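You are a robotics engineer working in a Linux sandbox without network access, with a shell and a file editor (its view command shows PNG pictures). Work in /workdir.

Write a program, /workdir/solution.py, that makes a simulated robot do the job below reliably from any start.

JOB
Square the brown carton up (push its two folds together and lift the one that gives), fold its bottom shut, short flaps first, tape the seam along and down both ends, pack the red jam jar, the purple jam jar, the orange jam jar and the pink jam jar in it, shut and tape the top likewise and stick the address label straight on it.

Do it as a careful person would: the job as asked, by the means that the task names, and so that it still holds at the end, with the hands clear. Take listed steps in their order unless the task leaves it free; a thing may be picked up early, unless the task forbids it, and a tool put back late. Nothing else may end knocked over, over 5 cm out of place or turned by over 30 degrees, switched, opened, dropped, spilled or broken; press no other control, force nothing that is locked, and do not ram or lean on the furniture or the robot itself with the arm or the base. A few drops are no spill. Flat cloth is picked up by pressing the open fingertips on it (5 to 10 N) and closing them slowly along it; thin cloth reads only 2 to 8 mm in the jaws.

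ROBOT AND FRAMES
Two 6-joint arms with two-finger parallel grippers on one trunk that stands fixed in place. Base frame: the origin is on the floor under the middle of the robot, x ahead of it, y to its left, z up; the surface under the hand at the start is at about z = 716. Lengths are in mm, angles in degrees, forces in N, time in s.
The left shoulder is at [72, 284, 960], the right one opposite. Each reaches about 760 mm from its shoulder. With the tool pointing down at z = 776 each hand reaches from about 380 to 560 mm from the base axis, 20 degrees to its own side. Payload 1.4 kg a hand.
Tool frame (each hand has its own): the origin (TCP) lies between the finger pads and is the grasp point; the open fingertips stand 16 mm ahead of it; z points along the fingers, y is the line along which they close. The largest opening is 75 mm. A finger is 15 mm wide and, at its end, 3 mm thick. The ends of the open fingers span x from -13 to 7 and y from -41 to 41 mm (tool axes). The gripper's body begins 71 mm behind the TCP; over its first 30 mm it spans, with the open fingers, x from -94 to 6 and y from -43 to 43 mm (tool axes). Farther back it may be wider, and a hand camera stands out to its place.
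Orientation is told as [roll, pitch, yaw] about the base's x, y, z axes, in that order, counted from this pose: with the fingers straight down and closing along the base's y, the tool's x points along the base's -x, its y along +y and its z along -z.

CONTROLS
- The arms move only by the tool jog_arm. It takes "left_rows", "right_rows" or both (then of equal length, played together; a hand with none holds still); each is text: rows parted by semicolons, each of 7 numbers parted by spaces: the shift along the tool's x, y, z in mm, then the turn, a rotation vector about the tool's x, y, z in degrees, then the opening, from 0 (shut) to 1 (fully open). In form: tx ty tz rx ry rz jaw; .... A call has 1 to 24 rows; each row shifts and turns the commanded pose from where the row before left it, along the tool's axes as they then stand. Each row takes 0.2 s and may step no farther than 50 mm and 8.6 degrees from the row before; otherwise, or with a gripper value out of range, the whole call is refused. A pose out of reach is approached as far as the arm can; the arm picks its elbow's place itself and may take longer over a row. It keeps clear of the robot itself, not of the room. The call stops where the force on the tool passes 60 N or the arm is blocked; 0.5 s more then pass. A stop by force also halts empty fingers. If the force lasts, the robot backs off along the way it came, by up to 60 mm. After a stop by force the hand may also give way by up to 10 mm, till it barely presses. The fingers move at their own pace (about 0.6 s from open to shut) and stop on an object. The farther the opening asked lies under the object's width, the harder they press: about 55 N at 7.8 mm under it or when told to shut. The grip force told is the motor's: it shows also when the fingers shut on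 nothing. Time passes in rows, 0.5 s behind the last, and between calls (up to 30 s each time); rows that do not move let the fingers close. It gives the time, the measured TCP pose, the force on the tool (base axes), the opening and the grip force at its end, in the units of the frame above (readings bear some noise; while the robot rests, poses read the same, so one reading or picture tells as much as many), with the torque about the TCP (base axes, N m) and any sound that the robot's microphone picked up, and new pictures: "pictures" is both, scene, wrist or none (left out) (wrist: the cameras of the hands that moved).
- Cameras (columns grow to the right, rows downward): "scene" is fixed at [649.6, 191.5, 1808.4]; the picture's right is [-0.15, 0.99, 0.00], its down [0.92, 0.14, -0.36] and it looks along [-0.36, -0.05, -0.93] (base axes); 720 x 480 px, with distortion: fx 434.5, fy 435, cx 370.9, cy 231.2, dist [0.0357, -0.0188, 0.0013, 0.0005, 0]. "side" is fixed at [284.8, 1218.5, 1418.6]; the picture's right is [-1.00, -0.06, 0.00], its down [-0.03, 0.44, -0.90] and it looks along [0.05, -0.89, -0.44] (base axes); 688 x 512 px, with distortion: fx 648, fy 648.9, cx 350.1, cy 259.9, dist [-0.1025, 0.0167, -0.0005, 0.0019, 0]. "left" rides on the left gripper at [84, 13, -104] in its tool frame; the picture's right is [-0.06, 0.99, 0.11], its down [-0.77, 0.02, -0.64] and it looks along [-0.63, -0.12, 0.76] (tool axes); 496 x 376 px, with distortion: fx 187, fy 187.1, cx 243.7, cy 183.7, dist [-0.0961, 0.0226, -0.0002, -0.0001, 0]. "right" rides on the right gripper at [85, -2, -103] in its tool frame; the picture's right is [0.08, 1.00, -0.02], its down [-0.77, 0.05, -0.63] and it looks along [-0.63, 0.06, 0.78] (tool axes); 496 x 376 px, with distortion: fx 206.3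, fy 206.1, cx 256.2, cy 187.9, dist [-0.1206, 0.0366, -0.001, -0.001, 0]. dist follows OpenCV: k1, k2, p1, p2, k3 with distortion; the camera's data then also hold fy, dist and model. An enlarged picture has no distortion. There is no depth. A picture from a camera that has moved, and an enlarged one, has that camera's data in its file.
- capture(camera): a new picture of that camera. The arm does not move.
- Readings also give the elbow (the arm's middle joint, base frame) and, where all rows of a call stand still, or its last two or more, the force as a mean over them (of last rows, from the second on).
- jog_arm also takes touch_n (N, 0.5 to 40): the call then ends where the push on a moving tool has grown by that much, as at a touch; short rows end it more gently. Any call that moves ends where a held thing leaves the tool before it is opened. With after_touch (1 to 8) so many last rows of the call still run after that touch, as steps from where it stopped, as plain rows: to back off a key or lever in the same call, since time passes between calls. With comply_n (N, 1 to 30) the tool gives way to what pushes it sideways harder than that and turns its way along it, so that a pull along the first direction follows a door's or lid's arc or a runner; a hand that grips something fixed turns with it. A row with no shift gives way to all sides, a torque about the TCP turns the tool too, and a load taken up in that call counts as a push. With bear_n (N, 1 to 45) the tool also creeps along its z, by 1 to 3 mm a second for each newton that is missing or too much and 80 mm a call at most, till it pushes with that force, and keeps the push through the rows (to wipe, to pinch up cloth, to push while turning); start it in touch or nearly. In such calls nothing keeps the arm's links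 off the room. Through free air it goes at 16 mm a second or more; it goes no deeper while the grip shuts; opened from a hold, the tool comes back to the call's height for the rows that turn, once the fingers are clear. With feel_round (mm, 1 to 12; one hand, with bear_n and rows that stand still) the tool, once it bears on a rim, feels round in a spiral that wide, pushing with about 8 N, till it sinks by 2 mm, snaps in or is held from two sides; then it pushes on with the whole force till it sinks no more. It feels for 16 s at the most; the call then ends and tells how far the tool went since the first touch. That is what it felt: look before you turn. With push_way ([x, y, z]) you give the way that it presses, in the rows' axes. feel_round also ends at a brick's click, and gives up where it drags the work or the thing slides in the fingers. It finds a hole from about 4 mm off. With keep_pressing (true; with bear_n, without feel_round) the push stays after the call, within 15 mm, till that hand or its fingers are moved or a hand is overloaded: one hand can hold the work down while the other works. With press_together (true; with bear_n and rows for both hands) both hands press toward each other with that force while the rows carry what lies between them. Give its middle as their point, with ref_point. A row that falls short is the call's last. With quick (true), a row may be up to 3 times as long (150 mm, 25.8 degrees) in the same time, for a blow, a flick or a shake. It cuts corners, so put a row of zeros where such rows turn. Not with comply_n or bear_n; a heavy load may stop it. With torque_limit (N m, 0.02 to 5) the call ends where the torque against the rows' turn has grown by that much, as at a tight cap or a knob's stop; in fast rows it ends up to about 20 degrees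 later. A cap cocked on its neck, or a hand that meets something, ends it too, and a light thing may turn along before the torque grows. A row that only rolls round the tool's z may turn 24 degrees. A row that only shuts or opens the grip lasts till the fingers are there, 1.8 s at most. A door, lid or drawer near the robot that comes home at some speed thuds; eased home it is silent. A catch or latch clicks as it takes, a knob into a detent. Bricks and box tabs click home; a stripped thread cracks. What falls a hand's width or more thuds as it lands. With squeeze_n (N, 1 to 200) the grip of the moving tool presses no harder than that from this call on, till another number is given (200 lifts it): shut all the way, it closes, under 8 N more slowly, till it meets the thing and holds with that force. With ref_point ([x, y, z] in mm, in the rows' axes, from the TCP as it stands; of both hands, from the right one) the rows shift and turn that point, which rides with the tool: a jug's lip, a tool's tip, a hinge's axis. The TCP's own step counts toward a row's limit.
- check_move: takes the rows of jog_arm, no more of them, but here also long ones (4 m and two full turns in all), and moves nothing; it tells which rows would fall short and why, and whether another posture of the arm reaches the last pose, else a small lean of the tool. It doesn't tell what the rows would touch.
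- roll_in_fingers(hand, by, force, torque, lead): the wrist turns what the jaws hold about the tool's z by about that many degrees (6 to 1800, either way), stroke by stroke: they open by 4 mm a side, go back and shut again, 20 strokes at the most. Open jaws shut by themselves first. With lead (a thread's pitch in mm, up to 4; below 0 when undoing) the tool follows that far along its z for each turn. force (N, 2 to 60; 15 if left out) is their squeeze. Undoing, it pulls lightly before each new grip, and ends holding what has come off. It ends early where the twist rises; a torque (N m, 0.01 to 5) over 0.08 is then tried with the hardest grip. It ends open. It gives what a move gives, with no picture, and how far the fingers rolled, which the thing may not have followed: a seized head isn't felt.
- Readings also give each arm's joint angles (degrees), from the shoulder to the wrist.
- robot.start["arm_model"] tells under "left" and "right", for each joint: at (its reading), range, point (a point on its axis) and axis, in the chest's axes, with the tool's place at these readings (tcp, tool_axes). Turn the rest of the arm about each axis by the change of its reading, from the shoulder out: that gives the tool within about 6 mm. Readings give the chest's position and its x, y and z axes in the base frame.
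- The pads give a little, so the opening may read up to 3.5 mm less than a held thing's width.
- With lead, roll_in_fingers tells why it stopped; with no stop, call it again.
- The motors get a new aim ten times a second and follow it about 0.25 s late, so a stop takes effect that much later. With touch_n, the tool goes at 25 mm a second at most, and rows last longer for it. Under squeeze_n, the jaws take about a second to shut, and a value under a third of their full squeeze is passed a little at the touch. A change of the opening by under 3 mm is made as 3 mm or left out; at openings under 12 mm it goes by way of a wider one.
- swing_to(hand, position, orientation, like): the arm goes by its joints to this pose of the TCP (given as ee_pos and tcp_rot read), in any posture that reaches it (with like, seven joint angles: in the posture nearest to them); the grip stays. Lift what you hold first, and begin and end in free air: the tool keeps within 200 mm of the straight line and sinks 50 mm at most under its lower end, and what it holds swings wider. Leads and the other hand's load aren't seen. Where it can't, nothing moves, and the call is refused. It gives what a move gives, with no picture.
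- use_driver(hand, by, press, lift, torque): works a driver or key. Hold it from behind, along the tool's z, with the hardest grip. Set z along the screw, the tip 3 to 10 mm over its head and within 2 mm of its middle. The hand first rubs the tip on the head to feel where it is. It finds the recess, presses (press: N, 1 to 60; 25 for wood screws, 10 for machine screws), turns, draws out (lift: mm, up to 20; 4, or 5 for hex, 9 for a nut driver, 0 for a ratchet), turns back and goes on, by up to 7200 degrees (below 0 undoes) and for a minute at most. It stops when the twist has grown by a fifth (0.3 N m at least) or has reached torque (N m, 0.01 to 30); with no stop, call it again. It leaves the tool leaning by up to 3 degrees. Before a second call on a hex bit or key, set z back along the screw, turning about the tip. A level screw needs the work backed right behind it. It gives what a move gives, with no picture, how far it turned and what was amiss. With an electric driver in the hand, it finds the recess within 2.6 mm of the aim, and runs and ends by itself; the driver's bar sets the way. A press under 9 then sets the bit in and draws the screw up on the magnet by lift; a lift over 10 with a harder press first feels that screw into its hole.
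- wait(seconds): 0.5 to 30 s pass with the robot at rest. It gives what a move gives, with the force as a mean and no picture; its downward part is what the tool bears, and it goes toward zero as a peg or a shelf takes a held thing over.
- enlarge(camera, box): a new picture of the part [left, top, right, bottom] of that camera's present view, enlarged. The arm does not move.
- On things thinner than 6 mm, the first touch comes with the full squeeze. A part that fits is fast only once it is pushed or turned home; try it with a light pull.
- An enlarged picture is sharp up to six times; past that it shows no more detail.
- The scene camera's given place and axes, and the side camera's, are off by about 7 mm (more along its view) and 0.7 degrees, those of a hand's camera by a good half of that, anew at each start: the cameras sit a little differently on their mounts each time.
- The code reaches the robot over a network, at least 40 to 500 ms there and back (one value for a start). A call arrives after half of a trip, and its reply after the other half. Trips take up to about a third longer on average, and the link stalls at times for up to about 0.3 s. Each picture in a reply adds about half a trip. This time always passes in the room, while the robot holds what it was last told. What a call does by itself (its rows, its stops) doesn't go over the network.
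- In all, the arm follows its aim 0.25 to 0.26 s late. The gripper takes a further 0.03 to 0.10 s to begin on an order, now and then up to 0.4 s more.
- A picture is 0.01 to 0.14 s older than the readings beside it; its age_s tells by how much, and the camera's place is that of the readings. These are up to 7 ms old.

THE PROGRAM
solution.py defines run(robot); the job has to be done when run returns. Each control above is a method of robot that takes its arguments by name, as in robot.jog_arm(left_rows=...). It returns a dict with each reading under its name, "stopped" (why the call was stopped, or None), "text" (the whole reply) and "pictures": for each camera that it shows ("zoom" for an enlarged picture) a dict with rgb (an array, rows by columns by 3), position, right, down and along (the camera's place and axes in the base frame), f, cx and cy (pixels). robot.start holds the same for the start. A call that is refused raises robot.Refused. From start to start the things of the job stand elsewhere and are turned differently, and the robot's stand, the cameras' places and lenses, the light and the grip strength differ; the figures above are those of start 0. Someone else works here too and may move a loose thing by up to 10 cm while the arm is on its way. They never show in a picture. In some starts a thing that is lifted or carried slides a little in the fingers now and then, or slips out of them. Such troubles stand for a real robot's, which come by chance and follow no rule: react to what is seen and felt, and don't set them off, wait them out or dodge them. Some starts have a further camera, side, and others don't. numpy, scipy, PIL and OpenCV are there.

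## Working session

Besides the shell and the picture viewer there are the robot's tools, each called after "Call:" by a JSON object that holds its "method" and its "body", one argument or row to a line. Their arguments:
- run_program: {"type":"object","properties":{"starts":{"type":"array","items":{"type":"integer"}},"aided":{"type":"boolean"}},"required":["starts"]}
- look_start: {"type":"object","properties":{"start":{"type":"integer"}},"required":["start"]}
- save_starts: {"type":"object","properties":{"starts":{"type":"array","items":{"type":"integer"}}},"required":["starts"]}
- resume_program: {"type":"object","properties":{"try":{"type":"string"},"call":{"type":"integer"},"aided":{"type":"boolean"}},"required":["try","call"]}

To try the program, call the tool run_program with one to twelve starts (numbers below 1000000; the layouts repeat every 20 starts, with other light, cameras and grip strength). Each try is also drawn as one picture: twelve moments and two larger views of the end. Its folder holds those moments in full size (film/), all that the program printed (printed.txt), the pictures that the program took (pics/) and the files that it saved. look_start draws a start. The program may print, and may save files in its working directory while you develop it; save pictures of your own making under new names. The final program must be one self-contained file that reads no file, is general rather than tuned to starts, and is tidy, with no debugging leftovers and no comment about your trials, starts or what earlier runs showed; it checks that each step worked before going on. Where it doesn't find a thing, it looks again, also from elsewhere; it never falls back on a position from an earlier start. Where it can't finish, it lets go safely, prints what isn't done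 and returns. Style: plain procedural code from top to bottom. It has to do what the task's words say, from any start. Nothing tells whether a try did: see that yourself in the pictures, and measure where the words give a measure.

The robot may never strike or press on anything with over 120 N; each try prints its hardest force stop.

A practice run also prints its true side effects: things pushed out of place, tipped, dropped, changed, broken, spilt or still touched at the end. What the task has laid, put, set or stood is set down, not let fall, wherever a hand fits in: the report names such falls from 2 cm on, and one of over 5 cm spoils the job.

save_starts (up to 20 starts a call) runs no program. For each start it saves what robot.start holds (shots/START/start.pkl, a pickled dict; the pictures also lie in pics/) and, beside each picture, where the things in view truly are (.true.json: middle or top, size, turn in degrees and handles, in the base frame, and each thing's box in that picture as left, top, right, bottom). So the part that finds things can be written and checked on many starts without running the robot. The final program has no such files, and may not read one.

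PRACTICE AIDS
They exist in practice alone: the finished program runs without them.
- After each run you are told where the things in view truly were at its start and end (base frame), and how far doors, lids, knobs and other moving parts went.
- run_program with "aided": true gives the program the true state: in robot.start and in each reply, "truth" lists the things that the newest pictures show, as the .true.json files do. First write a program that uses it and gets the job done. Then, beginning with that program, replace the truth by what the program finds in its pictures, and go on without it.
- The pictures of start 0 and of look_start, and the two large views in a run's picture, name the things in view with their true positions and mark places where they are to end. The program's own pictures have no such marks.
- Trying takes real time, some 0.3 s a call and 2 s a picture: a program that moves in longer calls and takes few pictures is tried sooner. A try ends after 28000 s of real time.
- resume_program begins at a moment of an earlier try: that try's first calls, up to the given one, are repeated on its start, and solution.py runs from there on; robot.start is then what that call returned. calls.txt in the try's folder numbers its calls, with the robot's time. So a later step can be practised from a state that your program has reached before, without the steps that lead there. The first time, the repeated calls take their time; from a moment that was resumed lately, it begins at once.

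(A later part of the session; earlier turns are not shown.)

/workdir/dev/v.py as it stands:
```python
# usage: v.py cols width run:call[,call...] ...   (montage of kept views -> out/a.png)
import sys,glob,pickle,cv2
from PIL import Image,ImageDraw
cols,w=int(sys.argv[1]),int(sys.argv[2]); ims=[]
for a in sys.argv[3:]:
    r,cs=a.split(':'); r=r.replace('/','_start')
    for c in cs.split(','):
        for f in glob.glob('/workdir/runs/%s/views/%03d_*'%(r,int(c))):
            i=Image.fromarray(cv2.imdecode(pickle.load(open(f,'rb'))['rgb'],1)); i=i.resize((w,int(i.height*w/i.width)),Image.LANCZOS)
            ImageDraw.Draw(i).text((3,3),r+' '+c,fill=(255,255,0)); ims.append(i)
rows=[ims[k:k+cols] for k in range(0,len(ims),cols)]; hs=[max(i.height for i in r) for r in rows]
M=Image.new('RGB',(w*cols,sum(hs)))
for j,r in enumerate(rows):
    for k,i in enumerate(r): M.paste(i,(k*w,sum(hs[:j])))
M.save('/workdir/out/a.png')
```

Call:
{"method": "run_program", "body": {
  "starts": [147,153,154,155,156,157,158,159,160,170,171,173]
}}

```text
start 147: the program ran to its end; ended at 1184 s after 588 calls; force stops 0; side effects: none; picture: runs/119_start147/film.png
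truly, at the start (base frame, mm): brown carton middle [425.0, -54.0, 725.0], turned -115.0 degrees; jam jar middle [414.0, -411.0, 763.0], turned 178.0 degrees; brown carton inside top [387.0, -36.0, 802.0], turned -115.0 degrees; jam jar middle [430.0, -516.0, 763.0], turned -149.0 degrees; jam jar middle [326.0, -513.0, 763.0], turned 113.0 degrees; jam jar middle [331.0, -434.0, 763.0], turned -36.0 degrees; address label middle [481.0, 346.0, 799.0], turned -104.0 degrees; label feeder middle [506.0, 340.0, 761.0], turned -104.0 degrees; jar tray middle [375.0, -462.0, 729.0], turned 176.0 degrees; red tape gun middle [456.0, 195.0, 752.0], turned -5.0 degrees; brown carton right top flap middle [427.0, -247.0, 728.0], turned to -0.0 degrees (shut 90.0, open 0.0); brown carton right wall middle [352.0, -213.0, 728.0], turned to 2.0 degrees (shut 90.0, open 0.0); brown carton back top flap middle [441.0, -226.0, 734.0], turned to 0.0 degrees (shut 90.0, open 0.0); brown carton back wall middle [363.0, -190.0, 734.0], turned to 178.0 degrees (shut 90.0, open 0.0); brown carton right bottom flap middle [277.0, -178.0, 728.0], turned to -0.0 degrees (shut 90.0, open 0.0); brown carton back bottom flap middle [284.0, -154.0, 734.0], turned to 0.0 degrees (shut 90.0, open 0.0)
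truly, at the end (base frame, mm): brown carton middle [466.0, -112.0, 773.0], turned -152.0 degrees; jam jar middle [454.0, 9.0, 765.0], turned 109.0 degrees; brown carton inside top [431.0, -44.0, 731.0], turned -152.0 degrees; jam jar middle [488.0, -55.0, 765.0], turned -32.0 degrees; jam jar middle [374.0, -32.0, 765.0], turned 99.0 degrees; jam jar middle [407.0, -96.0, 765.0], turned 85.0 degrees; address label middle [412.0, -21.0, 824.0], turned 118.0 degrees; hand towel middle [174.0, -869.0, 884.0], its own corners [[5.0, -1082.0, 884.0], [303.0, -1104.0, 884.0], [338.0, -663.0, 884.0], [40.0, -641.0, 884.0]], 100% lying open; soap bar drawer middle [210.0, -808.0, 779.0], slid to 0.0 (shut 0.0, open 270.0); jar tray middle [375.0, -462.0, 729.0], turned 176.0 degrees
truly, parts that move: brown carton right top flap turns from 90 (shut) to 0 (open) degrees: -0 at the start, -2.8 to 96.1 on the way, 89.9 at the end; brown carton right wall turns from 90 (shut) to 0 (open) degrees: 2 at the start, 2 to 135 on the way, 90.1 at the end; brown carton back top flap turns from 90 (shut) to 0 (open) degrees: 0 at the start, -6.1 to 90.3 on the way, 90.2 at the end; brown carton back wall turns from 90 (shut) to 0 (open) degrees: 178 at the start, 45 to 178 on the way, 89.9 at the end; brown carton right bottom flap turns from 90 (shut) to 0 (open) degrees: -0 at the start, -0 to 98.7 on the way, 89.7 at the end; brown carton back bottom flap turns from 90 (shut) to 0 (open) degrees: 0 at the start, -78.4 to 90.3 on the way, 90 at the end; soap bar drawer slides from 0 (shut) to 270 (open) mm: 0 at the start, 0 to 0 on the way, 0 at the end; brown carton left bottom flap turns from 90 (shut) to 0 (open) degrees: 0 at the start, -3.3 to 98.2 on the way, 89.7 at the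 end
Could not pack the pink jam jar: stopped in row 9 (right hand): the held thing left the tool; the commanded pose is now the measured one.
The carton is packed, taped and labelled.

start 153: the program ran to its end; ended at 1155 s after 573 calls; force stops 0; side effects: none; picture: runs/119_start153/film.png
truly, at the start (base frame, mm): brown carton middle [337.0, 91.0, 714.0], turned -99.0 degrees; jam jar middle [455.0, -335.0, 751.0], turned 73.0 degrees; brown carton inside top [295.0, 97.0, 790.0], turned -99.0 degrees; jam jar middle [413.0, -236.0, 751.0], turned 63.0 degrees; jam jar middle [391.0, -371.0, 751.0], turned 72.0 degrees; jam jar middle [347.0, -274.0, 751.0], turned -46.0 degrees; address label middle [362.0, 433.0, 787.0], turned -83.0 degrees; brown carton left wall middle [341.0, 115.0, 720.0], turned to 2.0 degrees (shut 90.0, open 0.0); brown carton left bottom flap middle [259.0, 129.0, 720.0], turned to 0.0 degrees (shut 90.0, open 0.0); brown carton front bottom flap middle [252.0, 104.0, 714.0], turned to 0.0 degrees (shut 90.0, open 0.0); brown carton left top flap middle [422.0, 102.0, 720.0], turned to 0.0 degrees (shut 90.0, open 0.0); brown carton front top flap middle [422.0, 77.0, 714.0], turned to 0.0 degrees (shut 90.0, open 0.0); brown carton back wall middle [313.0, -57.0, 723.0], turned to 178.0 degrees (shut 90.0, open 0.0); brown carton back bottom flap middle [228.0, -44.0, 723.0], turned to 0.0 degrees (shut 90.0, open 0.0); red tape gun middle [349.0, 285.0, 741.0], turned 0.0 degrees; jar tray middle [402.0, -309.0, 718.0], turned 113.0 degrees
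truly, at the end (base frame, mm): brown carton middle [454.0, -21.0, 762.0], turned -138.0 degrees; jam jar middle [415.0, 94.0, 753.0], turned 25.0 degrees; brown carton inside top [403.0, 36.0, 720.0], turned -138.0 degrees; jam jar middle [461.0, 41.0, 753.0], turned -164.0 degrees; jam jar middle [347.0, 31.0, 753.0], turned 24.0 degrees; jam jar middle [394.0, -21.0, 753.0], turned 87.0 degrees; address label middle [384.0, 60.0, 813.0], turned 133.0 degrees; hand towel middle [179.0, -790.0, 873.0], its own corners [[31.0, -1019.0, 873.0], [330.0, -1011.0, 873.0], [322.0, -569.0, 873.0], [23.0, -577.0, 873.0]], 100% lying open; soap bar drawer middle [209.0, -726.0, 767.0], slid to 0.0 (shut 0.0, open 270.0)
truly, parts that move: brown carton left wall turns from 90 (shut) to 0 (open) degrees: 2 at the start, 2 to 135 on the way, 91.2 at the end; brown carton left bottom flap turns from 90 (shut) to 0 (open) degrees: 0 at the start, -2.8 to 98.2 on the way, 89.7 at the end; brown carton front bottom flap turns from 90 (shut) to 0 (open) degrees: 0 at the start, -0.7 to 90.7 on the way, 90 at the end; brown carton left top flap turns from 90 (shut) to 0 (open) degrees: 0 at the start, -3 to 100.1 on the way, 89.7 at the end; brown carton front top flap turns from 90 (shut) to 0 (open) degrees: 0 at the start, -5.9 to 90.6 on the way, 89.1 at the end; brown carton back wall turns from 90 (shut) to 0 (open) degrees: 178 at the start, 45 to 178 on the way, 88.8 at the end; brown carton back bottom flap turns from 90 (shut) to 0 (open) degrees: 0 at the start, -79.1 to 90.3 on the way, 90 at the end; soap bar drawer slides from 0 (shut) to 270 (open) mm: 0 at the start, 0 to 0 on the way, 0 at the end
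The carton is packed, taped and labelled.

start 154: the program ran to its end; ended at 1094 s after 569 calls; force stops 0; side effects: none; picture: runs/119_start154/film.png
truly, at the start (base frame, mm): brown carton middle [450.0, 1.0, 717.0], turned -75.0 degrees; jam jar middle [528.0, -444.0, 753.0], turned 168.0 degrees; brown carton inside top [409.0, -10.0, 794.0], turned -75.0 degrees; jam jar middle [461.0, -366.0, 753.0], turned -82.0 degrees; jam jar middle [366.0, -404.0, 753.0], turned -10.0 degrees; jam jar middle [415.0, -466.0, 753.0], turned -165.0 degrees; address label middle [540.0, 400.0, 790.0], turned -119.0 degrees; red tape gun middle [476.0, 210.0, 744.0], turned 16.0 degrees; label feeder middle [563.0, 388.0, 753.0], turned -119.0 degrees; jar tray middle [447.0, -421.0, 721.0], turned -161.0 degrees; hand towel middle [361.0, -872.0, 876.0], its own corners [[221.0, -1107.0, 876.0], [519.0, -1088.0, 876.0], [495.0, -646.0, 876.0], [197.0, -665.0, 876.0]], 100% lying open; soap bar drawer middle [388.0, -807.0, 771.0], slid to 0.0 (shut 0.0, open 270.0)
truly, at the end (base frame, mm): brown carton middle [488.0, -88.0, 765.0], turned -142.0 degrees; jam jar middle [462.0, 27.0, 755.0], turned 54.0 degrees; brown carton inside top [441.0, -28.0, 723.0], turned -142.0 degrees; jam jar middle [505.0, -30.0, 755.0], turned 46.0 degrees; jam jar middle [389.0, -25.0, 755.0], turned -39.0 degrees; jam jar middle [432.0, -83.0, 755.0], turned -38.0 degrees; address label middle [424.0, -2.0, 815.0], turned 127.0 degrees; hand towel middle [361.0, -872.0, 876.0], its own corners [[221.0, -1107.0, 876.0], [519.0, -1088.0, 876.0], [495.0, -646.0, 876.0], [197.0, -665.0, 876.0]], 100% lying open; soap bar drawer middle [388.0, -807.0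, 771.0], slid to 0.0 (shut 0.0, open 270.0)
truly, parts that move: soap bar drawer slides from 0 (shut) to 270 (open) mm: 0 at the start, 0 to 0 on the way, 0 at the end; brown carton right bottom flap turns from 90 (shut) to 0 (open) degrees: -0 at the start, -0.2 to 100.1 on the way, 89.7 at the end; brown carton back bottom flap turns from 90 (shut) to 0 (open) degrees: 0 at the start, -67.6 to 90.3 on the way, 90 at the end; brown carton left wall turns from 90 (shut) to 0 (open) degrees: 2 at the start, 2 to 107.2 on the way, 92.2 at the end; brown carton left bottom flap turns from 90 (shut) to 0 (open) degrees: 0 at the start, -3.2 to 98.7 on the way, 89.7 at the end; brown carton left top flap turns from 90 (shut) to 0 (open) degrees: 0 at the start, -1.3 to 98.7 on the way, 89.9 at the end; brown carton right wall turns from 90 (shut) to 0 (open) degrees: 2 at the start, 2 to 135 on the way, 92.2 at the end; brown carton back wall turns from 90 (shut) to 0 (open) degrees: 178 at the start, 45 to 178 on the way, 87.8 at the end
The carton is packed, taped and labelled.

start 155: the program ran to its end; ended at 928 s after 428 calls; force stops 0; side effects: none; picture: runs/119_start155/film.png
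truly, at the start (base frame, mm): brown carton middle [504.0, 59.0, 712.0], turned -69.0 degrees; jam jar middle [512.0, -391.0, 751.0], turned 128.0 degrees; brown carton inside top [465.0, 44.0, 789.0], turned -69.0 degrees; jam jar middle [527.0, -306.0, 751.0], turned 171.0 degrees; jam jar middle [579.0, -408.0, 751.0], turned -90.0 degrees; jam jar middle [616.0, -310.0, 751.0], turned 141.0 degrees; address label middle [539.0, 456.0, 786.0], turned -97.0 degrees; hand towel middle [331.0, -786.0, 871.0], its own corners [[180.0, -1014.0, 871.0], [479.0, -1009.0, 871.0], [476.0, -567.0, 871.0], [177.0, -572.0, 871.0]], 100% lying open; red tape gun middle [488.0, 292.0, 739.0], turned -2.0 degrees; label feeder middle [565.0, 453.0, 748.0], turned -97.0 degrees; soap bar drawer middle [361.0, -723.0, 766.0], slid to 0.0 (shut 0.0, open 270.0)
truly, at the end (base frame, mm): brown carton middle [607.0, 100.0, 814.0], turned 177.0 degrees; jam jar middle [512.0, -391.0, 751.0], turned 128.0 degrees; brown carton inside top [533.0, 146.0, 817.0], turned 177.0 degrees; jam jar middle [527.0, -306.0, 751.0], turned 171.0 degrees; jam jar middle [579.0, -408.0, 751.0], turned -90.0 degrees; jam jar middle [616.0, -310.0, 751.0], turned 141.0 degrees; address label middle [539.0, 456.0, 786.0], turned -97.0 degrees; brown carton left wall middle [535.0, 103.0, 916.0], turned to 87.6 degrees (shut 90.0, open 0.0); brown carton left bottom flap middle [537.0, 148.0, 878.0], turned to 89.9 degrees (shut 90.0, open 0.0); brown carton left top flap middle [531.0, 21.0, 915.0], turned to 1.6 degrees (shut 90.0, open 0.0); brown carton back wall middle [454.0, 107.0, 814.0], turned to 92.4 degrees (shut 90.0, open 0.0); brown carton back bottom flap middle [494.0, 153.0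, 813.0], turned to 90.2 degrees (shut 90.0, open 0.0); brown carton back top flap middle [451.0, 21.0, 814.0], turned to 0.8 degrees (shut 90.0, open 0.0); brown carton front bottom flap middle [571.0, 150.0, 815.0], turned to 90.2 degrees (shut 90.0, open 0.0)
truly, parts that move: soap bar drawer slides from 0 (shut) to 270 (open) mm: 0 at the start, 0 to 0 on the way, 0 at the end; moth block drawer slides from 0 (shut) to 270 (open) mm: 0 at the start, 0 to 0 on the way, 0 at the end; brown carton left bottom flap turns from 90 (shut) to 0 (open) degrees: 0 at the start, -2.9 to 99.4 on the way, 89.9 at the end; brown carton back bottom flap turns from 90 (shut) to 0 (open) degrees: 0 at the start, -64.4 to 90.3 on the way, 90.2 at the end; brown carton front bottom flap turns from 90 (shut) to 0 (open) degrees: 0 at the start, -0.1 to 90.3 on the way, 90.2 at the end; brown carton right bottom flap turns from 90 (shut) to 0 (open) degrees: -0 at the start, -2.1 to 100.1 on the way, 89.9 at the end; brown carton left wall turns from 90 (shut) to 0 (open) degrees: 2 at the start, 2 to 106.8 on the way, 87.6 at the end; brown carton back wall turns from 90 (shut) to 0 (open) degrees: 178 at the start, 45 to 178 on the way, 92.4 at the end
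Could not turn the carton over: the carton has not turned over.
Could not turn the carton over: the carton was not found.
Could not turn the carton over: the carton was not found.
Could not turn the carton over: the carton was not found.
Could not turn the carton over: the carton was not found.
Not done: turn the carton over, set the carton ready, pack the red jam jar, pack the purple jam jar, pack the orange jam jar, pack the pink jam jar, shut and tape the top, put the tape gun back, lay the label on, press the label down.

start 156: the program ran to its end; ended at 1127 s after 578 calls; force stops 0; side effects: none; picture: runs/119_start156/film.png
truly, at the start (base frame, mm): brown carton middle [426.0, -1.0, 713.0], turned -97.0 degrees; jam jar middle [434.0, -439.0, 752.0], turned -117.0 degrees; brown carton inside top [384.0, 4.0, 790.0], turned -97.0 degrees; jam jar middle [483.0, -496.0, 752.0], turned -125.0 degrees; jam jar middle [472.0, -367.0, 752.0], turned -178.0 degrees; jam jar middle [518.0, -426.0, 752.0], turned -24.0 degrees; address label middle [551.0, 404.0, 786.0], turned -108.0 degrees; label feeder middle [575.0, 396.0, 749.0], turned -108.0 degrees; red tape gun middle [468.0, 214.0, 740.0], turned 5.0 degrees; hand towel middle [345.0, -856.0, 872.0], its own corners [[203.0, -1089.0, 872.0], [501.0, -1073.0, 872.0], [482.0, -631.0, 872.0], [184.0, -647.0, 872.0]], 100% lying open; soap bar drawer middle [373.0, -791.0, 767.0], slid to 0.0 (shut 0.0, open 270.0); jar tray middle [485.0, -426.0, 717.0], turned -134.0 degrees
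truly, at the end (base frame, mm): brown carton middle [402.0, 28.0, 761.0], turned 34.0 degrees; jam jar middle [461.0, 18.0, 754.0], turned -125.0 degrees; brown carton inside top [445.0, -36.0, 719.0], turned 34.0 degrees; jam jar middle [501.0, -40.0, 754.0], turned -36.0 degrees; jam jar middle [385.0, -31.0, 754.0], turned 151.0 degrees; jam jar middle [425.0, -91.0, 754.0], turned 100.0 degrees; address label middle [421.0, -14.0, 811.0], turned 125.0 degrees; hand towel middle [345.0, -856.0, 872.0], its own corners [[203.0, -1089.0, 872.0], [501.0, -1073.0, 872.0], [482.0, -631.0, 872.0], [184.0, -647.0, 872.0]], 100% lying open; soap bar drawer middle [373.0, -791.0, 767.0], slid to 0.0 (shut 0.0, open 270.0)
truly, parts that move: soap bar drawer slides from 0 (shut) to 270 (open) mm: 0 at the start, 0 to 0 on the way, 0 at the end; brown carton back wall turns from 90 (shut) to 0 (open) degrees: 178 at the start, 45 to 178 on the way, 88.6 at the end; brown carton back top flap turns from 90 (shut) to 0 (open) degrees: 0 at the start, -2.7 to 90.6 on the way, 90 at the end; brown carton back bottom flap turns from 90 (shut) to 0 (open) degrees: 0 at the start, -79 to 90.8 on the way, 90 at the end; brown carton front bottom flap turns from 90 (shut) to 0 (open) degrees: 0 at the start, -0.1 to 90.3 on the way, 90 at the end; brown carton left wall turns from 90 (shut) to 0 (open) degrees: 2 at the start, 2 to 135 on the way, 91.4 at the end; brown carton front top flap turns from 90 (shut) to 0 (open) degrees: 0 at the start, -1.5 to 90.3 on the way, 90.1 at the end; brown carton left bottom flap turns from 90 (shut) to 0 (open) degrees: 0 at the start, 0 to 103.9 on the way, 89.7 at the end
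The carton is packed, taped and labelled.

start 157: the program ran to its end; ended at 1240 s after 575 calls; force stops 0; side effects: none; picture: runs/119_start157/film.png
truly, at the start (base frame, mm): brown carton middle [413.0, -35.0, 726.0], turned -88.0 degrees; jam jar middle [502.0, -402.0, 765.0], turned 76.0 degrees; brown carton inside top [371.0, -36.0, 803.0], turned -88.0 degrees; jam jar middle [463.0, -479.0, 765.0], turned 95.0 degrees; jam jar middle [534.0, -498.0, 765.0], turned -80.0 degrees; jam jar middle [436.0, -386.0, 765.0], turned 14.0 degrees; address label middle [367.0, 360.0, 799.0], turned -115.0 degrees; label feeder middle [390.0, 349.0, 762.0], turned -115.0 degrees; red tape gun middle [424.0, 184.0, 753.0], turned 2.0 degrees; hand towel middle [302.0, -889.0, 885.0], its own corners [[166.0, -1126.0, 885.0], [464.0, -1102.0, 885.0], [433.0, -661.0, 885.0], [135.0, -684.0, 885.0]], 100% lying open; soap bar drawer middle [328.0, -824.0, 780.0], slid to 0.0 (shut 0.0, open 270.0); jar tray middle [482.0, -444.0, 730.0], turned -171.0 degrees
truly, at the end (base frame, mm): brown carton middle [462.0, -106.0, 774.0], turned -149.0 degrees; jam jar middle [440.0, 14.0, 767.0], turned 17.0 degrees; brown carton inside top [422.0, -40.0, 732.0], turned -149.0 degrees; jam jar middle [478.0, -46.0, 767.0], turned -143.0 degrees; jam jar middle [361.0, -27.0, 767.0], turned 136.0 degrees; jam jar middle [400.0, -92.0, 767.0], turned 134.0 degrees; address label middle [406.0, -15.0, 824.0], turned 121.0 degrees; hand towel middle [302.0, -889.0, 885.0], its own corners [[166.0, -1126.0, 885.0], [464.0, -1102.0, 885.0], [433.0, -661.0, 885.0], [135.0, -684.0, 885.0]], 100% lying open; soap bar drawer middle [328.0, -824.0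, 780.0], slid to 0.0 (shut 0.0, open 270.0)
truly, parts that move: soap bar drawer slides from 0 (shut) to 270 (open) mm: 0 at the start, 0 to 0 on the way, 0 at the end; brown carton right wall turns from 90 (shut) to 0 (open) degrees: 2 at the start, 2 to 135 on the way, 90 at the end; brown carton right bottom flap turns from 90 (shut) to 0 (open) degrees: -0 at the start, -0.2 to 98.5 on the way, 89.7 at the end; brown carton right top flap turns from 90 (shut) to 0 (open) degrees: -0 at the start, -2.8 to 98.3 on the way, 89.8 at the end; brown carton back wall turns from 90 (shut) to 0 (open) degrees: 178 at the start, 45 to 178 on the way, 90 at the end; brown carton back top flap turns from 90 (shut) to 0 (open) degrees: 0 at the start, -1.1 to 90.3 on the way, 90.1 at the end; brown carton front top flap turns from 90 (shut) to 0 (open) degrees: 0 at the start, -1.9 to 90.3 on the way, 90.1 at the end; brown carton left top flap turns from 90 (shut) to 0 (open) degrees: 0 at the start, -1.8 to 99.6 on the way, 89.8 at the end
The carton is packed, taped and labelled.

start 158: the program ran to its end; ended at 1226 s after 585 calls; force stops 0; side effects: none; picture: runs/119_start158/film.png
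truly, at the start (base frame, mm): brown carton middle [428.0, 98.0, 715.0], turned -111.0 degrees; jam jar middle [416.0, -338.0, 752.0], turned -123.0 degrees; brown carton inside top [389.0, 114.0, 792.0], turned -111.0 degrees; jam jar middle [388.0, -271.0, 752.0], turned -77.0 degrees; jam jar middle [461.0, -255.0, 752.0], turned -79.0 degrees; jam jar middle [513.0, -317.0, 752.0], turned -17.0 degrees; address label middle [495.0, 429.0, 789.0], turned -59.0 degrees; label feeder middle [517.0, 443.0, 751.0], turned -59.0 degrees; jar tray middle [438.0, -301.0, 720.0], turned -67.0 degrees; brown carton right top flap middle [441.0, -95.0, 718.0], turned to -0.0 degrees (shut 90.0, open 0.0); brown carton right wall middle [364.0, -65.0, 718.0], turned to 2.0 degrees (shut 90.0, open 0.0); brown carton back top flap middle [454.0, -73.0, 724.0], turned to 0.0 degrees (shut 90.0, open 0.0); brown carton back wall middle [374.0, -41.0, 724.0], turned to 178.0 degrees (shut 90.0, open 0.0); red tape gun middle [420.0, 277.0, 742.0], turned 2.0 degrees; brown carton right bottom flap middle [288.0, -35.0, 718.0], turned to -0.0 degrees (shut 90.0, open 0.0); brown carton back bottom flap middle [293.0, -10.0, 724.0], turned to 0.0 degrees (shut 90.0, open 0.0)
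truly, at the end (base frame, mm): brown carton middle [380.0, 16.0, 763.0], turned 36.0 degrees; jam jar middle [450.0, -2.0, 754.0], turned -156.0 degrees; brown carton inside top [425.0, -46.0, 721.0], turned 36.0 degrees; jam jar middle [486.0, -58.0, 754.0], turned 46.0 degrees; jam jar middle [365.0, -46.0, 754.0], turned -110.0 degrees; jam jar middle [407.0, -107.0, 754.0], turned 110.0 degrees; address label middle [407.0, -21.0, 813.0], turned -54.0 degrees; hand towel middle [301.0, -788.0, 874.0], its own corners [[158.0, -1021.0, 874.0], [457.0, -1006.0, 874.0], [439.0, -564.0, 874.0], [140.0, -578.0, 874.0]], 100% lying open; soap bar drawer middle [329.0, -723.0, 769.0], slid to 0.0 (shut 0.0, open 270.0)
truly, parts that move: brown carton right top flap turns from 90 (shut) to 0 (open) degrees: -0 at the start, -3.6 to 101.6 on the way, 89.9 at the end; brown carton right wall turns from 90 (shut) to 0 (open) degrees: 2 at the start, 2 to 135 on the way, 92.2 at the end; brown carton back top flap turns from 90 (shut) to 0 (open) degrees: 0 at the start, -12 to 90.3 on the way, 90.2 at the end; brown carton back wall turns from 90 (shut) to 0 (open) degrees: 178 at the start, 45 to 178 on the way, 87.8 at the end; brown carton right bottom flap turns from 90 (shut) to 0 (open) degrees: -0 at the start, -1.5 to 99.3 on the way, 89.7 at the end; brown carton back bottom flap turns from 90 (shut) to 0 (open) degrees: 0 at the start, -77.8 to 90.3 on the way, 90 at the end; soap bar drawer slides from 0 (shut) to 270 (open) mm: 0 at the start, 0 to 0 on the way, 0 at the end; moth block drawer slides from 0 (shut) to 270 (open) mm: 0 at the start, 0 to 0 on the way, 0 at the end
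The carton is packed, taped and labelled.

start 159: the program ran to its end; ended at 1378 s after 621 calls; force stops 0; side effects: none; picture: runs/119_start159/film.png
truly, at the start (base frame, mm): brown carton middle [441.0, 152.0, 726.0], turned -85.0 degrees; jam jar middle [397.0, -208.0, 762.0], turned -114.0 degrees; brown carton inside top [399.0, 149.0, 803.0], turned -85.0 degrees; jam jar middle [423.0, -276.0, 762.0], turned 78.0 degrees; jam jar middle [462.0, -184.0, 762.0], turned -109.0 degrees; jam jar middle [492.0, -284.0, 762.0], turned -29.0 degrees; address label middle [448.0, 555.0, 800.0], turned -91.0 degrees; hand towel middle [390.0, -713.0, 885.0], its own corners [[259.0, -953.0, 885.0], [556.0, -923.0, 885.0], [516.0, -483.0, 885.0], [219.0, -512.0, 885.0]], 100% lying open; brown carton left bottom flap middle [357.0, 171.0, 733.0], turned to 0.0 degrees (shut 90.0, open 0.0); brown carton front bottom flap middle [355.0, 145.0, 726.0], turned to 0.0 degrees (shut 90.0, open 0.0); soap bar drawer middle [415.0, -647.0, 780.0], slid to 0.0 (shut 0.0, open 270.0); brown carton left wall middle [439.0, 177.0, 733.0], turned to 2.0 degrees (shut 90.0, open 0.0); brown carton back bottom flap middle [367.0, -4.0, 735.0], turned to 0.0 degrees (shut 90.0, open 0.0); brown carton right bottom flap middle [373.0, -29.0, 729.0], turned to -0.0 degrees (shut 90.0, open 0.0); brown carton back wall middle [453.0, 3.0, 735.0], turned to 178.0 degrees (shut 90.0, open 0.0); brown carton left top flap middle [522.0, 184.0, 733.0], turned to 0.0 degrees (shut 90.0, open 0.0)
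truly, at the end (base frame, mm): brown carton middle [410.0, 92.0, 774.0], turned 33.0 degrees; jam jar middle [468.0, 86.0, 764.0], turned 127.0 degrees; brown carton inside top [452.0, 28.0, 732.0], turned 33.0 degrees; jam jar middle [511.0, 22.0, 764.0], turned -157.0 degrees; jam jar middle [391.0, 34.0, 764.0], turned -164.0 degrees; jam jar middle [434.0, -25.0, 764.0], turned 94.0 degrees; address label middle [429.0, 46.0, 825.0], turned 123.0 degrees; hand towel middle [390.0, -713.0, 885.0], its own corners [[259.0, -953.0, 885.0], [556.0, -923.0, 885.0], [516.0, -483.0, 885.0], [219.0, -512.0, 885.0]], 100% lying open; soap bar drawer middle [415.0, -647.0, 780.0], slid to 0.0 (shut 0.0, open 270.0); label feeder middle [474.0, 554.0, 762.0], turned -91.0 degrees
truly, parts that move: brown carton left bottom flap turns from 90 (shut) to 0 (open) degrees: 0 at the start, -0.3 to 102.6 on the way, 89.7 at the end; brown carton front bottom flap turns from 90 (shut) to 0 (open) degrees: 0 at the start, -0.1 to 90.3 on the way, 90 at the end; soap bar drawer slides from 0 (shut) to 270 (open) mm: 0 at the start, 0 to 0 on the way, 0 at the end; brown carton left wall turns from 90 (shut) to 0 (open) degrees: 2 at the start, 2 to 135 on the way, 91.4 at the end; brown carton back bottom flap turns from 90 (shut) to 0 (open) degrees: 0 at the start, -76.8 to 90.3 on the way, 90 at the end; brown carton right bottom flap turns from 90 (shut) to 0 (open) degrees: -0 at the start, -2.7 to 100.4 on the way, 89.7 at the end; brown carton back wall turns from 90 (shut) to 0 (open) degrees: 178 at the start, 45 to 178 on the way, 88.6 at the end; brown carton left top flap turns from 90 (shut) to 0 (open) degrees: 0 at the start, -3.6 to 96.6 on the way, 89.9 at the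 end
The carton is packed, taped and labelled.

start 160: the program ran to its end; ended at 1201 s after 595 calls; force stops 0; side effects: none; picture: runs/119_start160/film.png
truly, at the start (base frame, mm): brown carton middle [369.0, 43.0, 718.0], turned -121.0 degrees; jam jar middle [200.0, -473.0, 756.0], turned 165.0 degrees; brown carton inside top [333.0, 65.0, 794.0], turned -121.0 degrees; jam jar middle [276.0, -470.0, 756.0], turned 31.0 degrees; jam jar middle [204.0, -359.0, 756.0], turned -46.0 degrees; jam jar middle [297.0, -369.0, 756.0], turned 140.0 degrees; address label middle [305.0, 418.0, 791.0], turned -88.0 degrees; label feeder middle [331.0, 419.0, 753.0], turned -88.0 degrees; red tape gun middle [331.0, 262.0, 745.0], turned -4.0 degrees; jar tray middle [259.0, -417.0, 721.0], turned 173.0 degrees; brown carton right top flap middle [350.0, -149.0, 720.0], turned to -0.0 degrees (shut 90.0, open 0.0); brown carton back top flap middle [366.0, -130.0, 727.0], turned to 0.0 degrees (shut 90.0, open 0.0); brown carton left bottom flap middle [311.0, 107.0, 724.0], turned to 0.0 degrees (shut 90.0, open 0.0); brown carton right wall middle [279.0, -107.0, 720.0], turned to 2.0 degrees (shut 90.0, open 0.0); brown carton front bottom flap middle [295.0, 88.0, 718.0], turned to 0.0 degrees (shut 90.0, open 0.0); brown carton back wall middle [292.0, -85.0, 727.0], turned to 178.0 degrees (shut 90.0, open 0.0)
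truly, at the end (base frame, mm): brown carton middle [467.0, -51.0, 766.0], turned -140.0 degrees; jam jar middle [433.0, 64.0, 759.0], turned 114.0 degrees; brown carton inside top [417.0, 8.0, 724.0], turned -140.0 degrees; jam jar middle [476.0, 12.0, 759.0], turned 160.0 degrees; jam jar middle [368.0, -2.0, 759.0], turned -97.0 degrees; jam jar middle [403.0, -44.0, 759.0], turned -55.0 degrees; address label middle [408.0, 38.0, 816.0], turned 131.0 degrees; hand towel middle [186.0, -833.0, 877.0], its own corners [[44.0, -1067.0, 877.0], [342.0, -1050.0, 877.0], [322.0, -608.0, 877.0], [24.0, -625.0, 877.0]], 100% lying open; soap bar drawer middle [213.0, -768.0, 771.0], slid to 0.0 (shut 0.0, open 270.0); jar tray middle [259.0, -417.0, 721.0], turned 173.0 degrees; label feeder middle [331.0, 419.0, 753.0], turned -88.0 degrees
truly, parts that move: brown carton right top flap turns from 90 (shut) to 0 (open) degrees: -0 at the start, -4.4 to 98.5 on the way, 89.9 at the end; brown carton back top flap turns from 90 (shut) to 0 (open) degrees: 0 at the start, -9.8 to 90.3 on the way, 90.2 at the end; brown carton left bottom flap turns from 90 (shut) to 0 (open) degrees: 0 at the start, -3.6 to 97.6 on the way, 89.7 at the end; brown carton right wall turns from 90 (shut) to 0 (open) degrees: 2 at the start, 2 to 106.9 on the way, 91.5 at the end; brown carton front bottom flap turns from 90 (shut) to 0 (open) degrees: 0 at the start, -0.1 to 90.3 on the way, 90 at the end; brown carton back wall turns from 90 (shut) to 0 (open) degrees: 178 at the start, 45 to 178 on the way, 88.5 at the end; soap bar drawer slides from 0 (shut) to 270 (open) mm: 0 at the start, 0 to 0 on the way, 0 at the end; brown carton right bottom flap turns from 90 (shut) to 0 (open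) degrees: -0 at the start, -0.3 to 97.5 on the way, 89.7 at the end
The carton is packed, taped and labelled.

start 170: the program ran to its end; ended at 1160 s after 574 calls; force stops 0; side effects: none; picture: runs/119_start170/film.png
truly, at the start (base frame, mm): brown carton middle [360.0, 188.0, 722.0], turned -88.0 degrees; jam jar middle [407.0, -265.0, 759.0], turned -36.0 degrees; brown carton inside top [318.0, 187.0, 799.0], turned -88.0 degrees; jam jar middle [459.0, -202.0, 759.0], turned -87.0 degrees; jam jar middle [336.0, -184.0, 759.0], turned -140.0 degrees; jam jar middle [422.0, -131.0, 759.0], turned 127.0 degrees; address label middle [370.0, 560.0, 796.0], turned -51.0 degrees; hand towel middle [337.0, -679.0, 881.0], its own corners [[210.0, -920.0, 881.0], [507.0, -886.0, 881.0], [460.0, -446.0, 881.0], [163.0, -480.0, 881.0]], 100% lying open; soap bar drawer middle [361.0, -612.0, 776.0], slid to 0.0 (shut 0.0, open 270.0); brown carton left bottom flap middle [277.0, 210.0, 729.0], turned to 0.0 degrees (shut 90.0, open 0.0); brown carton front bottom flap middle [274.0, 185.0, 722.0], turned to 0.0 degrees (shut 90.0, open 0.0); brown carton left wall middle [359.0, 214.0, 729.0], turned to 2.0 degrees (shut 90.0, open 0.0); brown carton back bottom flap middle [280.0, 35.0, 731.0], turned to 0.0 degrees (shut 90.0, open 0.0); brown carton back wall middle [366.0, 39.0, 731.0], turned to 178.0 degrees (shut 90.0, open 0.0); brown carton left top flap middle [442.0, 217.0, 729.0], turned to 0.0 degrees (shut 90.0, open 0.0); brown carton front top flap middle [447.0, 192.0, 722.0], turned to 0.0 degrees (shut 90.0, open 0.0)
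truly, at the end (base frame, mm): brown carton middle [371.0, 148.0, 770.0], turned 40.0 degrees; jam jar middle [428.0, 145.0, 761.0], turned -100.0 degrees; brown carton inside top [421.0, 90.0, 728.0], turned 40.0 degrees; jam jar middle [473.0, 91.0, 761.0], turned 55.0 degrees; jam jar middle [361.0, 88.0, 761.0], turned 170.0 degrees; jam jar middle [405.0, 33.0, 761.0], turned -104.0 degrees; address label middle [396.0, 110.0, 821.0], turned 131.0 degrees; hand towel middle [337.0, -679.0, 881.0], its own corners [[210.0, -920.0, 881.0], [507.0, -886.0, 881.0], [460.0, -446.0, 881.0], [163.0, -480.0, 881.0]], 100% lying open; soap bar drawer middle [361.0, -612.0, 776.0], slid to 0.0 (shut 0.0, open 270.0); label feeder middle [390.0, 577.0, 758.0], turned -51.0 degrees
truly, parts that move: soap bar drawer slides from 0 (shut) to 270 (open) mm: 0 at the start, 0 to 0 on the way, 0 at the end; brown carton left bottom flap turns from 90 (shut) to 0 (open) degrees: 0 at the start, -0.4 to 99.8 on the way, 89.7 at the end; brown carton front bottom flap turns from 90 (shut) to 0 (open) degrees: 0 at the start, -0.1 to 90.3 on the way, 90 at the end; brown carton left wall turns from 90 (shut) to 0 (open) degrees: 2 at the start, 2 to 92.5 on the way, 91.3 at the end; brown carton back bottom flap turns from 90 (shut) to 0 (open) degrees: 0 at the start, -78.8 to 90.3 on the way, 90 at the end; brown carton back wall turns from 90 (shut) to 0 (open) degrees: 178 at the start, 45 to 178 on the way, 88.7 at the end; brown carton left top flap turns from 90 (shut) to 0 (open) degrees: 0 at the start, -4 to 96.7 on the way, 89.9 at the end; brown carton front top flap turns from 90 (shut) to 0 (open) degrees: 0 at the start, 0 to 90.3 on the way, 90.2 at the end
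The carton is packed, taped and labelled.

start 171: the program ran to its end; ended at 1249 s after 594 calls; force stops 0; side effects: none; picture: runs/119_start171/film.png
truly, at the start (base frame, mm): brown carton middle [348.0, 9.0, 730.0], turned -93.0 degrees; jam jar middle [367.0, -402.0, 765.0], turned 61.0 degrees; brown carton inside top [306.0, 11.0, 807.0], turned -93.0 degrees; jam jar middle [301.0, -464.0, 765.0], turned 128.0 degrees; jam jar middle [327.0, -524.0, 765.0], turned -150.0 degrees; jam jar middle [400.0, -490.0, 765.0], turned -28.0 degrees; address label middle [375.0, 349.0, 803.0], turned -93.0 degrees; label feeder middle [401.0, 348.0, 766.0], turned -93.0 degrees; red tape gun middle [370.0, 208.0, 757.0], turned -20.0 degrees; brown carton back bottom flap middle [253.0, -136.0, 739.0], turned to 0.0 degrees (shut 90.0, open 0.0); brown carton back wall middle [340.0, -141.0, 739.0], turned to 178.0 degrees (shut 90.0, open 0.0); jar tray middle [350.0, -479.0, 734.0], turned -149.0 degrees; brown carton back top flap middle [426.0, -146.0, 739.0], turned to 0.0 degrees (shut 90.0, open 0.0); brown carton left bottom flap middle [267.0, 38.0, 736.0], turned to 0.0 degrees (shut 90.0, open 0.0); brown carton left wall middle [349.0, 34.0, 736.0], turned to 2.0 degrees (shut 90.0, open 0.0); brown carton left top flap middle [431.0, 29.0, 736.0], turned to 0.0 degrees (shut 90.0, open 0.0)
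truly, at the end (base frame, mm): brown carton middle [439.0, -117.0, 778.0], turned -139.0 degrees; jam jar middle [392.0, 5.0, 767.0], turned 13.0 degrees; brown carton inside top [388.0, -59.0, 736.0], turned -139.0 degrees; jam jar middle [442.0, -45.0, 767.0], turned -50.0 degrees; jam jar middle [329.0, -56.0, 767.0], turned 163.0 degrees; jam jar middle [379.0, -112.0, 767.0], turned 106.0 degrees; address label middle [366.0, -35.0, 828.0], turned 131.0 degrees; hand towel middle [155.0, -862.0, 889.0], its own corners [[0.0, -1087.0, 889.0], [299.0, -1088.0, 889.0], [304.0, -645.0, 889.0], [5.0, -644.0, 889.0]], 100% lying open; soap bar drawer middle [186.0, -799.0, 784.0], slid to 0.0 (shut 0.0, open 270.0); jar tray middle [350.0, -479.0, 734.0], turned -149.0 degrees
truly, parts that move: brown carton back bottom flap turns from 90 (shut) to 0 (open) degrees: 0 at the start, -67.1 to 90.3 on the way, 90 at the end; brown carton back wall turns from 90 (shut) to 0 (open) degrees: 178 at the start, 45 to 178 on the way, 89.5 at the end; brown carton back top flap turns from 90 (shut) to 0 (open) degrees: 0 at the start, -1.5 to 90.3 on the way, 90.1 at the end; brown carton left bottom flap turns from 90 (shut) to 0 (open) degrees: 0 at the start, -3.2 to 98 on the way, 89.7 at the end; brown carton left wall turns from 90 (shut) to 0 (open) degrees: 2 at the start, 2 to 135 on the way, 90.5 at the end; brown carton left top flap turns from 90 (shut) to 0 (open) degrees: 0 at the start, -1.5 to 99.6 on the way, 89.8 at the end; soap bar drawer slides from 0 (shut) to 270 (open) mm: 0 at the start, 0 to 0 on the way, 0 at the end; brown carton right wall turns from 90 (shut) to 0 (open) degrees: 2 at the start, 2 to 106.6 on the way, 90.5 at the end
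The carton is packed, taped and labelled.

start 173: the program ran to its end; ended at 1098 s after 563 calls; force stops 0; side effects: none; picture: runs/119_start173/film.png
truly, at the start (base frame, mm): brown carton middle [337.0, 91.0, 714.0], turned -99.0 degrees; jam jar middle [455.0, -335.0, 751.0], turned 73.0 degrees; brown carton inside top [295.0, 97.0, 790.0], turned -99.0 degrees; jam jar middle [413.0, -236.0, 751.0], turned 63.0 degrees; jam jar middle [391.0, -371.0, 751.0], turned 72.0 degrees; jam jar middle [347.0, -274.0, 751.0], turned -46.0 degrees; address label middle [362.0, 433.0, 787.0], turned -83.0 degrees; brown carton left wall middle [341.0, 115.0, 720.0], turned to 2.0 degrees (shut 90.0, open 0.0); brown carton left bottom flap middle [259.0, 129.0, 720.0], turned to 0.0 degrees (shut 90.0, open 0.0); brown carton front bottom flap middle [252.0, 104.0, 714.0], turned to 0.0 degrees (shut 90.0, open 0.0); brown carton left top flap middle [422.0, 102.0, 720.0], turned to 0.0 degrees (shut 90.0, open 0.0); brown carton front top flap middle [422.0, 77.0, 714.0], turned to 0.0 degrees (shut 90.0, open 0.0); brown carton back wall middle [313.0, -57.0, 723.0], turned to 178.0 degrees (shut 90.0, open 0.0); brown carton back bottom flap middle [228.0, -44.0, 723.0], turned to 0.0 degrees (shut 90.0, open 0.0); brown carton back top flap middle [398.0, -71.0, 723.0], turned to 0.0 degrees (shut 90.0, open 0.0); jar tray middle [402.0, -309.0, 718.0], turned 113.0 degrees
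truly, at the end (base frame, mm): brown carton middle [449.0, -29.0, 762.0], turned -141.0 degrees; jam jar middle [413.0, 86.0, 753.0], turned 22.0 degrees; brown carton inside top [400.0, 31.0, 720.0], turned -141.0 degrees; jam jar middle [453.0, 33.0, 753.0], turned -173.0 degrees; jam jar middle [339.0, 29.0, 753.0], turned 20.0 degrees; jam jar middle [384.0, -27.0, 753.0], turned 83.0 degrees; address label middle [378.0, 55.0, 813.0], turned 128.0 degrees; hand towel middle [179.0, -790.0, 873.0], its own corners [[31.0, -1019.0, 873.0], [330.0, -1011.0, 873.0], [322.0, -569.0, 873.0], [23.0, -577.0, 873.0]], 100% lying open; soap bar drawer middle [209.0, -726.0, 767.0], slid to 0.0 (shut 0.0, open 270.0)
truly, parts that move: brown carton left wall turns from 90 (shut) to 0 (open) degrees: 2 at the start, 2 to 135 on the way, 88.7 at the end; brown carton left bottom flap turns from 90 (shut) to 0 (open) degrees: 0 at the start, -5 to 97.8 on the way, 89.7 at the end; brown carton front bottom flap turns from 90 (shut) to 0 (open) degrees: 0 at the start, -1.8 to 90.7 on the way, 90 at the end; brown carton left top flap turns from 90 (shut) to 0 (open) degrees: 0 at the start, -2.7 to 98.9 on the way, 89.9 at the end; brown carton front top flap turns from 90 (shut) to 0 (open) degrees: 0 at the start, -1.1 to 90.3 on the way, 90.2 at the end; brown carton back wall turns from 90 (shut) to 0 (open) degrees: 178 at the start, 45 to 178 on the way, 91.3 at the end; brown carton back bottom flap turns from 90 (shut) to 0 (open) degrees: 0 at the start, -76.2 to 90.3 on the way, 90 at the end; brown carton back top flap turns from 90 (shut) to 0 (open) degrees: 0 at the start, -4.2 to 90.3 on the way, 90.2 at the end
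The carton is packed, taped and labelled.
```

```bash
cd /workdir; sed -n '/===== 5 /,$p' runs/119_start155/log.txt | grep -v renew | cut -c1-170 | head -24; cat dev/tr.py | head -20; ls runs/119_start155/film; grep -h "feeler" runs/1[01]*/log.txt runs/09*/log.txt | sed 's/.*feeler //' | tr '\n' ' '; grep -l "TROUBLE.*turn" runs/*/log.txt
```

```text
[326] ===== 5 turn the carton over 1347
[326]    ~lean r 19
[330] see 3 (376,87,837) y46 t90 r0 sk92 (0,0,0,0)(86,90,89,90) (0.64,0.65) sd0.9 
[330]    ~lean r 19
[331]    ~lean r 12
[334]    ~lean r 11
[335]    ~lean r 21
[340] see 3 (537,133,764) y3 t89 r0 sk91 (90,90,90,90)(-9,0,-4,-0) (0.11,0.40) sd1.4 
[344] see 3 (536,133,764) y3 t89 r0 sk91 (90,90,90,90)(-10,0,-3,-0) (0.10,0.40) sd1.4 
[348] see 3 (543,144,763) y0 t92 r0 sk90 (90,90,90,90)(-3,20,-10,2) (0.09,0.50) sd1.0 
[350]    ~lean r 17
[351]    ~lean r 12
[352] feeler (-19,-19,-59)
[352]    ~lean r 17
[353] TROUBLE the carton has not turned over turn_over:2149
[354]    ~lean l 11
[356]    ~lean r 11
[362] see 3 (553,145,834) y4 t90 r0 sk96 (0,0,0,0)(90,90,90,90) (0.36,0.30) sd0.9 
[366] see 3 (552,143,834) y4 t90 r0 sk95 (0,0,0,0)(90,90,90,90) (0.41,0.29) sd1.0 
[370] see 3 (552,144,834) y4 t90 r0 sk95 (0,0,0,0)(90,90,90,90) (0.33,0.30) sd1.3 
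[371] TROUBLE the carton was not found turn_over:2131 approach:1254 see_standing:1513 see_carton:1357
[372]    ~lean l 8
[374]    ~lean r 8
[379] see 3 (552,145,834) y5 t90 r0 sk97 (0,0,0,0)(90,90,90,90) (0.36,0.29) sd0.9 
# usage: tr.py run/start from to : hands per call in the carton's frame of the first call
exec(open('/workdir/dev/off.py').read())
r=sys.argv[1]; state(r,int(sys.argv[2])); o,A=carton_frame(); last=None
for n in range(int(sys.argv[2]),int(sys.argv[3])+1):
    if state(r,n)!=n: continue
    s=[]
    for h in HANDS:
        p,R=forward(h,S['aim'][h][:6]); s+=[h[0],fm((fingertip(h)-o)@A),'aim',fm((p+R@FINGERTIP-o)@A),'F',fm(felt(h)@A)]
    if s!=last: print(n,*s)
    last=s
00_0s.png
01_34s.png
02_78s.png
03_105s.png
04_158s.png
05_230s.png
06_292s.png
07_417s.png
08_606s.png
09_695s.png
10_813s.png
11_928s.png
(-0,-1,-2) (1,-1,-2) (-1,0,-3) (0,1,-2) (-0,-1,-3) (2,0,-4) (-1,-2,-3) (-0,-0,-2) (0,1,3) (0,1,-3) (0,1,-4) (0,-1,-3) (1,-0,-2) (-0,-0,-4) (1,-0,-2) (-1,0,-3) (0,-0,-3) (-1,-2,-2) (0,-1,-2) (-0,-1,-3) (-1,-3,-3) (-0,-2,-3) (0,-2,-2) (-0,-2,-4) (1,-1,-2) (-1,-1,-3) (-1,0,-4) (-19,-19,-59) (-0,2,-3) (1,-1,-4) (-0,0,-3) (-0,1,-4) (-1,0,-3) (1,0,-1) (-1,-0,-3) (0,-0,-4) (-0,-3,-1) (-3,-2,1) (-0,0,-4) (1,-3,-3) (-0,-3,-2) (1,-1,-2) (-3,1,-3) (0,-2,-0) (-1,-1,-2) (-0,-2,-4) (-1,-1,-4) (1,-3,-2) (-1,-1,-2) (1,-0,-2) (-1,-0,-3) (-1,1,-3) (0,-2,-2) (-0,-1,-3) (-0,-0,-2) (-1,-2,-1) (-2,0,-3) (-0,-0,-4) (-0,0,-2) (-2,1,-2) (-1,-1,-2) (-1,-1,-2) (-1,-1,-3) (-1,0,-3) (-1,-1,-4) (-1,0,-2) (0,-2,-3) (-0,-2,-2) (-1,-1,-3) (0,-1,-1) (-2,-0,-3) (-1,-0,-2) (0,-1,-3) (1,-1,-0) (-1,0,-2) (-0,-0,-3) (0,2,-2) (-1,0,-2) (-2,-1,-3) (-2,-0,-5) (0,-1,-3) (0,-1,-3) (0,-1,-3) (-19,1,-52) (-1,0,-3) (1,-1,-2) (-1,1,-2) (0,-1,-3) (-0,-2,-3) (-0,-1,-3) (-0,-1,-3) (0,-1,-3) (0,-2,-3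) (1,-2,-3) (-0,-1,-3) (1,0,-2) (-1,1,-2) (-0,-1,-2) (1,-1,-4) runs/080_start30/log.txt
runs/093_start62/log.txt
runs/098_start92/log.txt
runs/100_start120/log.txt
runs/119_start155/log.txt
```

```bash
cd /workdir && python3 dev/tr.py 119/155 330 336; grep "spot" runs/119_start155/log.txt; for r in 080_start30 093_start62 098_start92 100_start120; do echo $r; grep "TROUBLE.*turn" runs/$r/log.txt | cut -c1-200; done; echo; n=$(grep "===== 5" runs/119_start156/log.txt | sed 's/\].*//;s/\[//'); python3 dev/tr.py 119/156 $((n+4)) $((n+10)); python3 dev/v.py 3 450 119/155:328,329,330,338,339,340
```

```text
330 l (-27,118,89) aim (-25,118,90) F (0,0,0) r (-25,-118,89) aim (-24,-119,90) F (-1,0,0)
331 l (-27,118,89) aim (-25,118,90) F (-0,1,1) r (-25,-118,88) aim (-25,-118,90) F (0,-0,1)
332 l (-26,76,-57) aim (-23,51,-31) F (-0,-5,-0) r (-26,-75,-59) aim (-29,-51,-53) F (-0,4,0)
333 l (-18,48,91) aim (-18,48,94) F (0,1,1) r (-46,-63,70) aim (-44,-60,77) F (0,0,1)
335 l (51,37,4) aim (52,36,4) F (-0,-1,-1) r (23,-68,-11) aim (23,-68,-12) F (1,0,-0)
336 l (61,101,103) aim (60,101,106) F (0,2,1) r (16,-141,104) aim (16,-142,106) F (-0,-0,1)
[63] spot (450,30,36) park (360,484,-36)
080_start30
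[509] TROUBLE row 1 (row 1: the arm can't take that pose from this posture; short by 0.0 mm and 3.0 degrees) return_gun:1992 lay_gun:1629 grip:331 play:247
093_start62
[718] TROUBLE stopped in row 6 (left hand): the held thing left the tool; the commanded pose is now the measured one return_gun:2244 lay_gun:1858 reach:1148 swing:479 follow:450 play:263
098_start92
[318] TROUBLE the carton has not turned over turn_over:1980
100_start120
[569] TROUBLE stopped in row 17 (left hand): the held thing left the tool; the commanded pose is now the measured one return_gun:2278 lay_gun:1881 reach:1154 swing:484 follow:455 play:263
[585] TROUBLE stopped in row 1 (left hand): the force on the tool passed its limit at 60 N (the readings are from after the stop); the commanded pose is now the measured one return_gun:2277 take_gun:1

254 l (-25,119,91) aim (-25,118,90) F (-0,-1,-1) r (-28,-120,92) aim (-27,-119,90) F (0,1,-0)
255 l (-25,118,91) aim (-25,118,90) F (0,-1,-1) r (-26,-120,91) aim (-25,-118,90) F (-0,1,-0)
256 l (-27,78,-59) aim (-21,55,-34) F (-0,-5,-1) r (-25,-79,-61) aim (-31,-56,-52) F (0,5,-0)
257 l (-47,74,64) aim (-42,52,95) F (0,-4,1) r (-38,-82,65) aim (-44,-60,77) F (-0,5,1)
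259 l (13,76,-9) aim (28,56,6) F (2,-12,-7) r (32,-79,-9) aim (26,-55,-10) F (-0,5,-2)
260 l (21,124,103) aim (23,122,106) F (-0,-0,-0) r (31,-126,107) aim (32,-125,106) F (1,0,-0)
```

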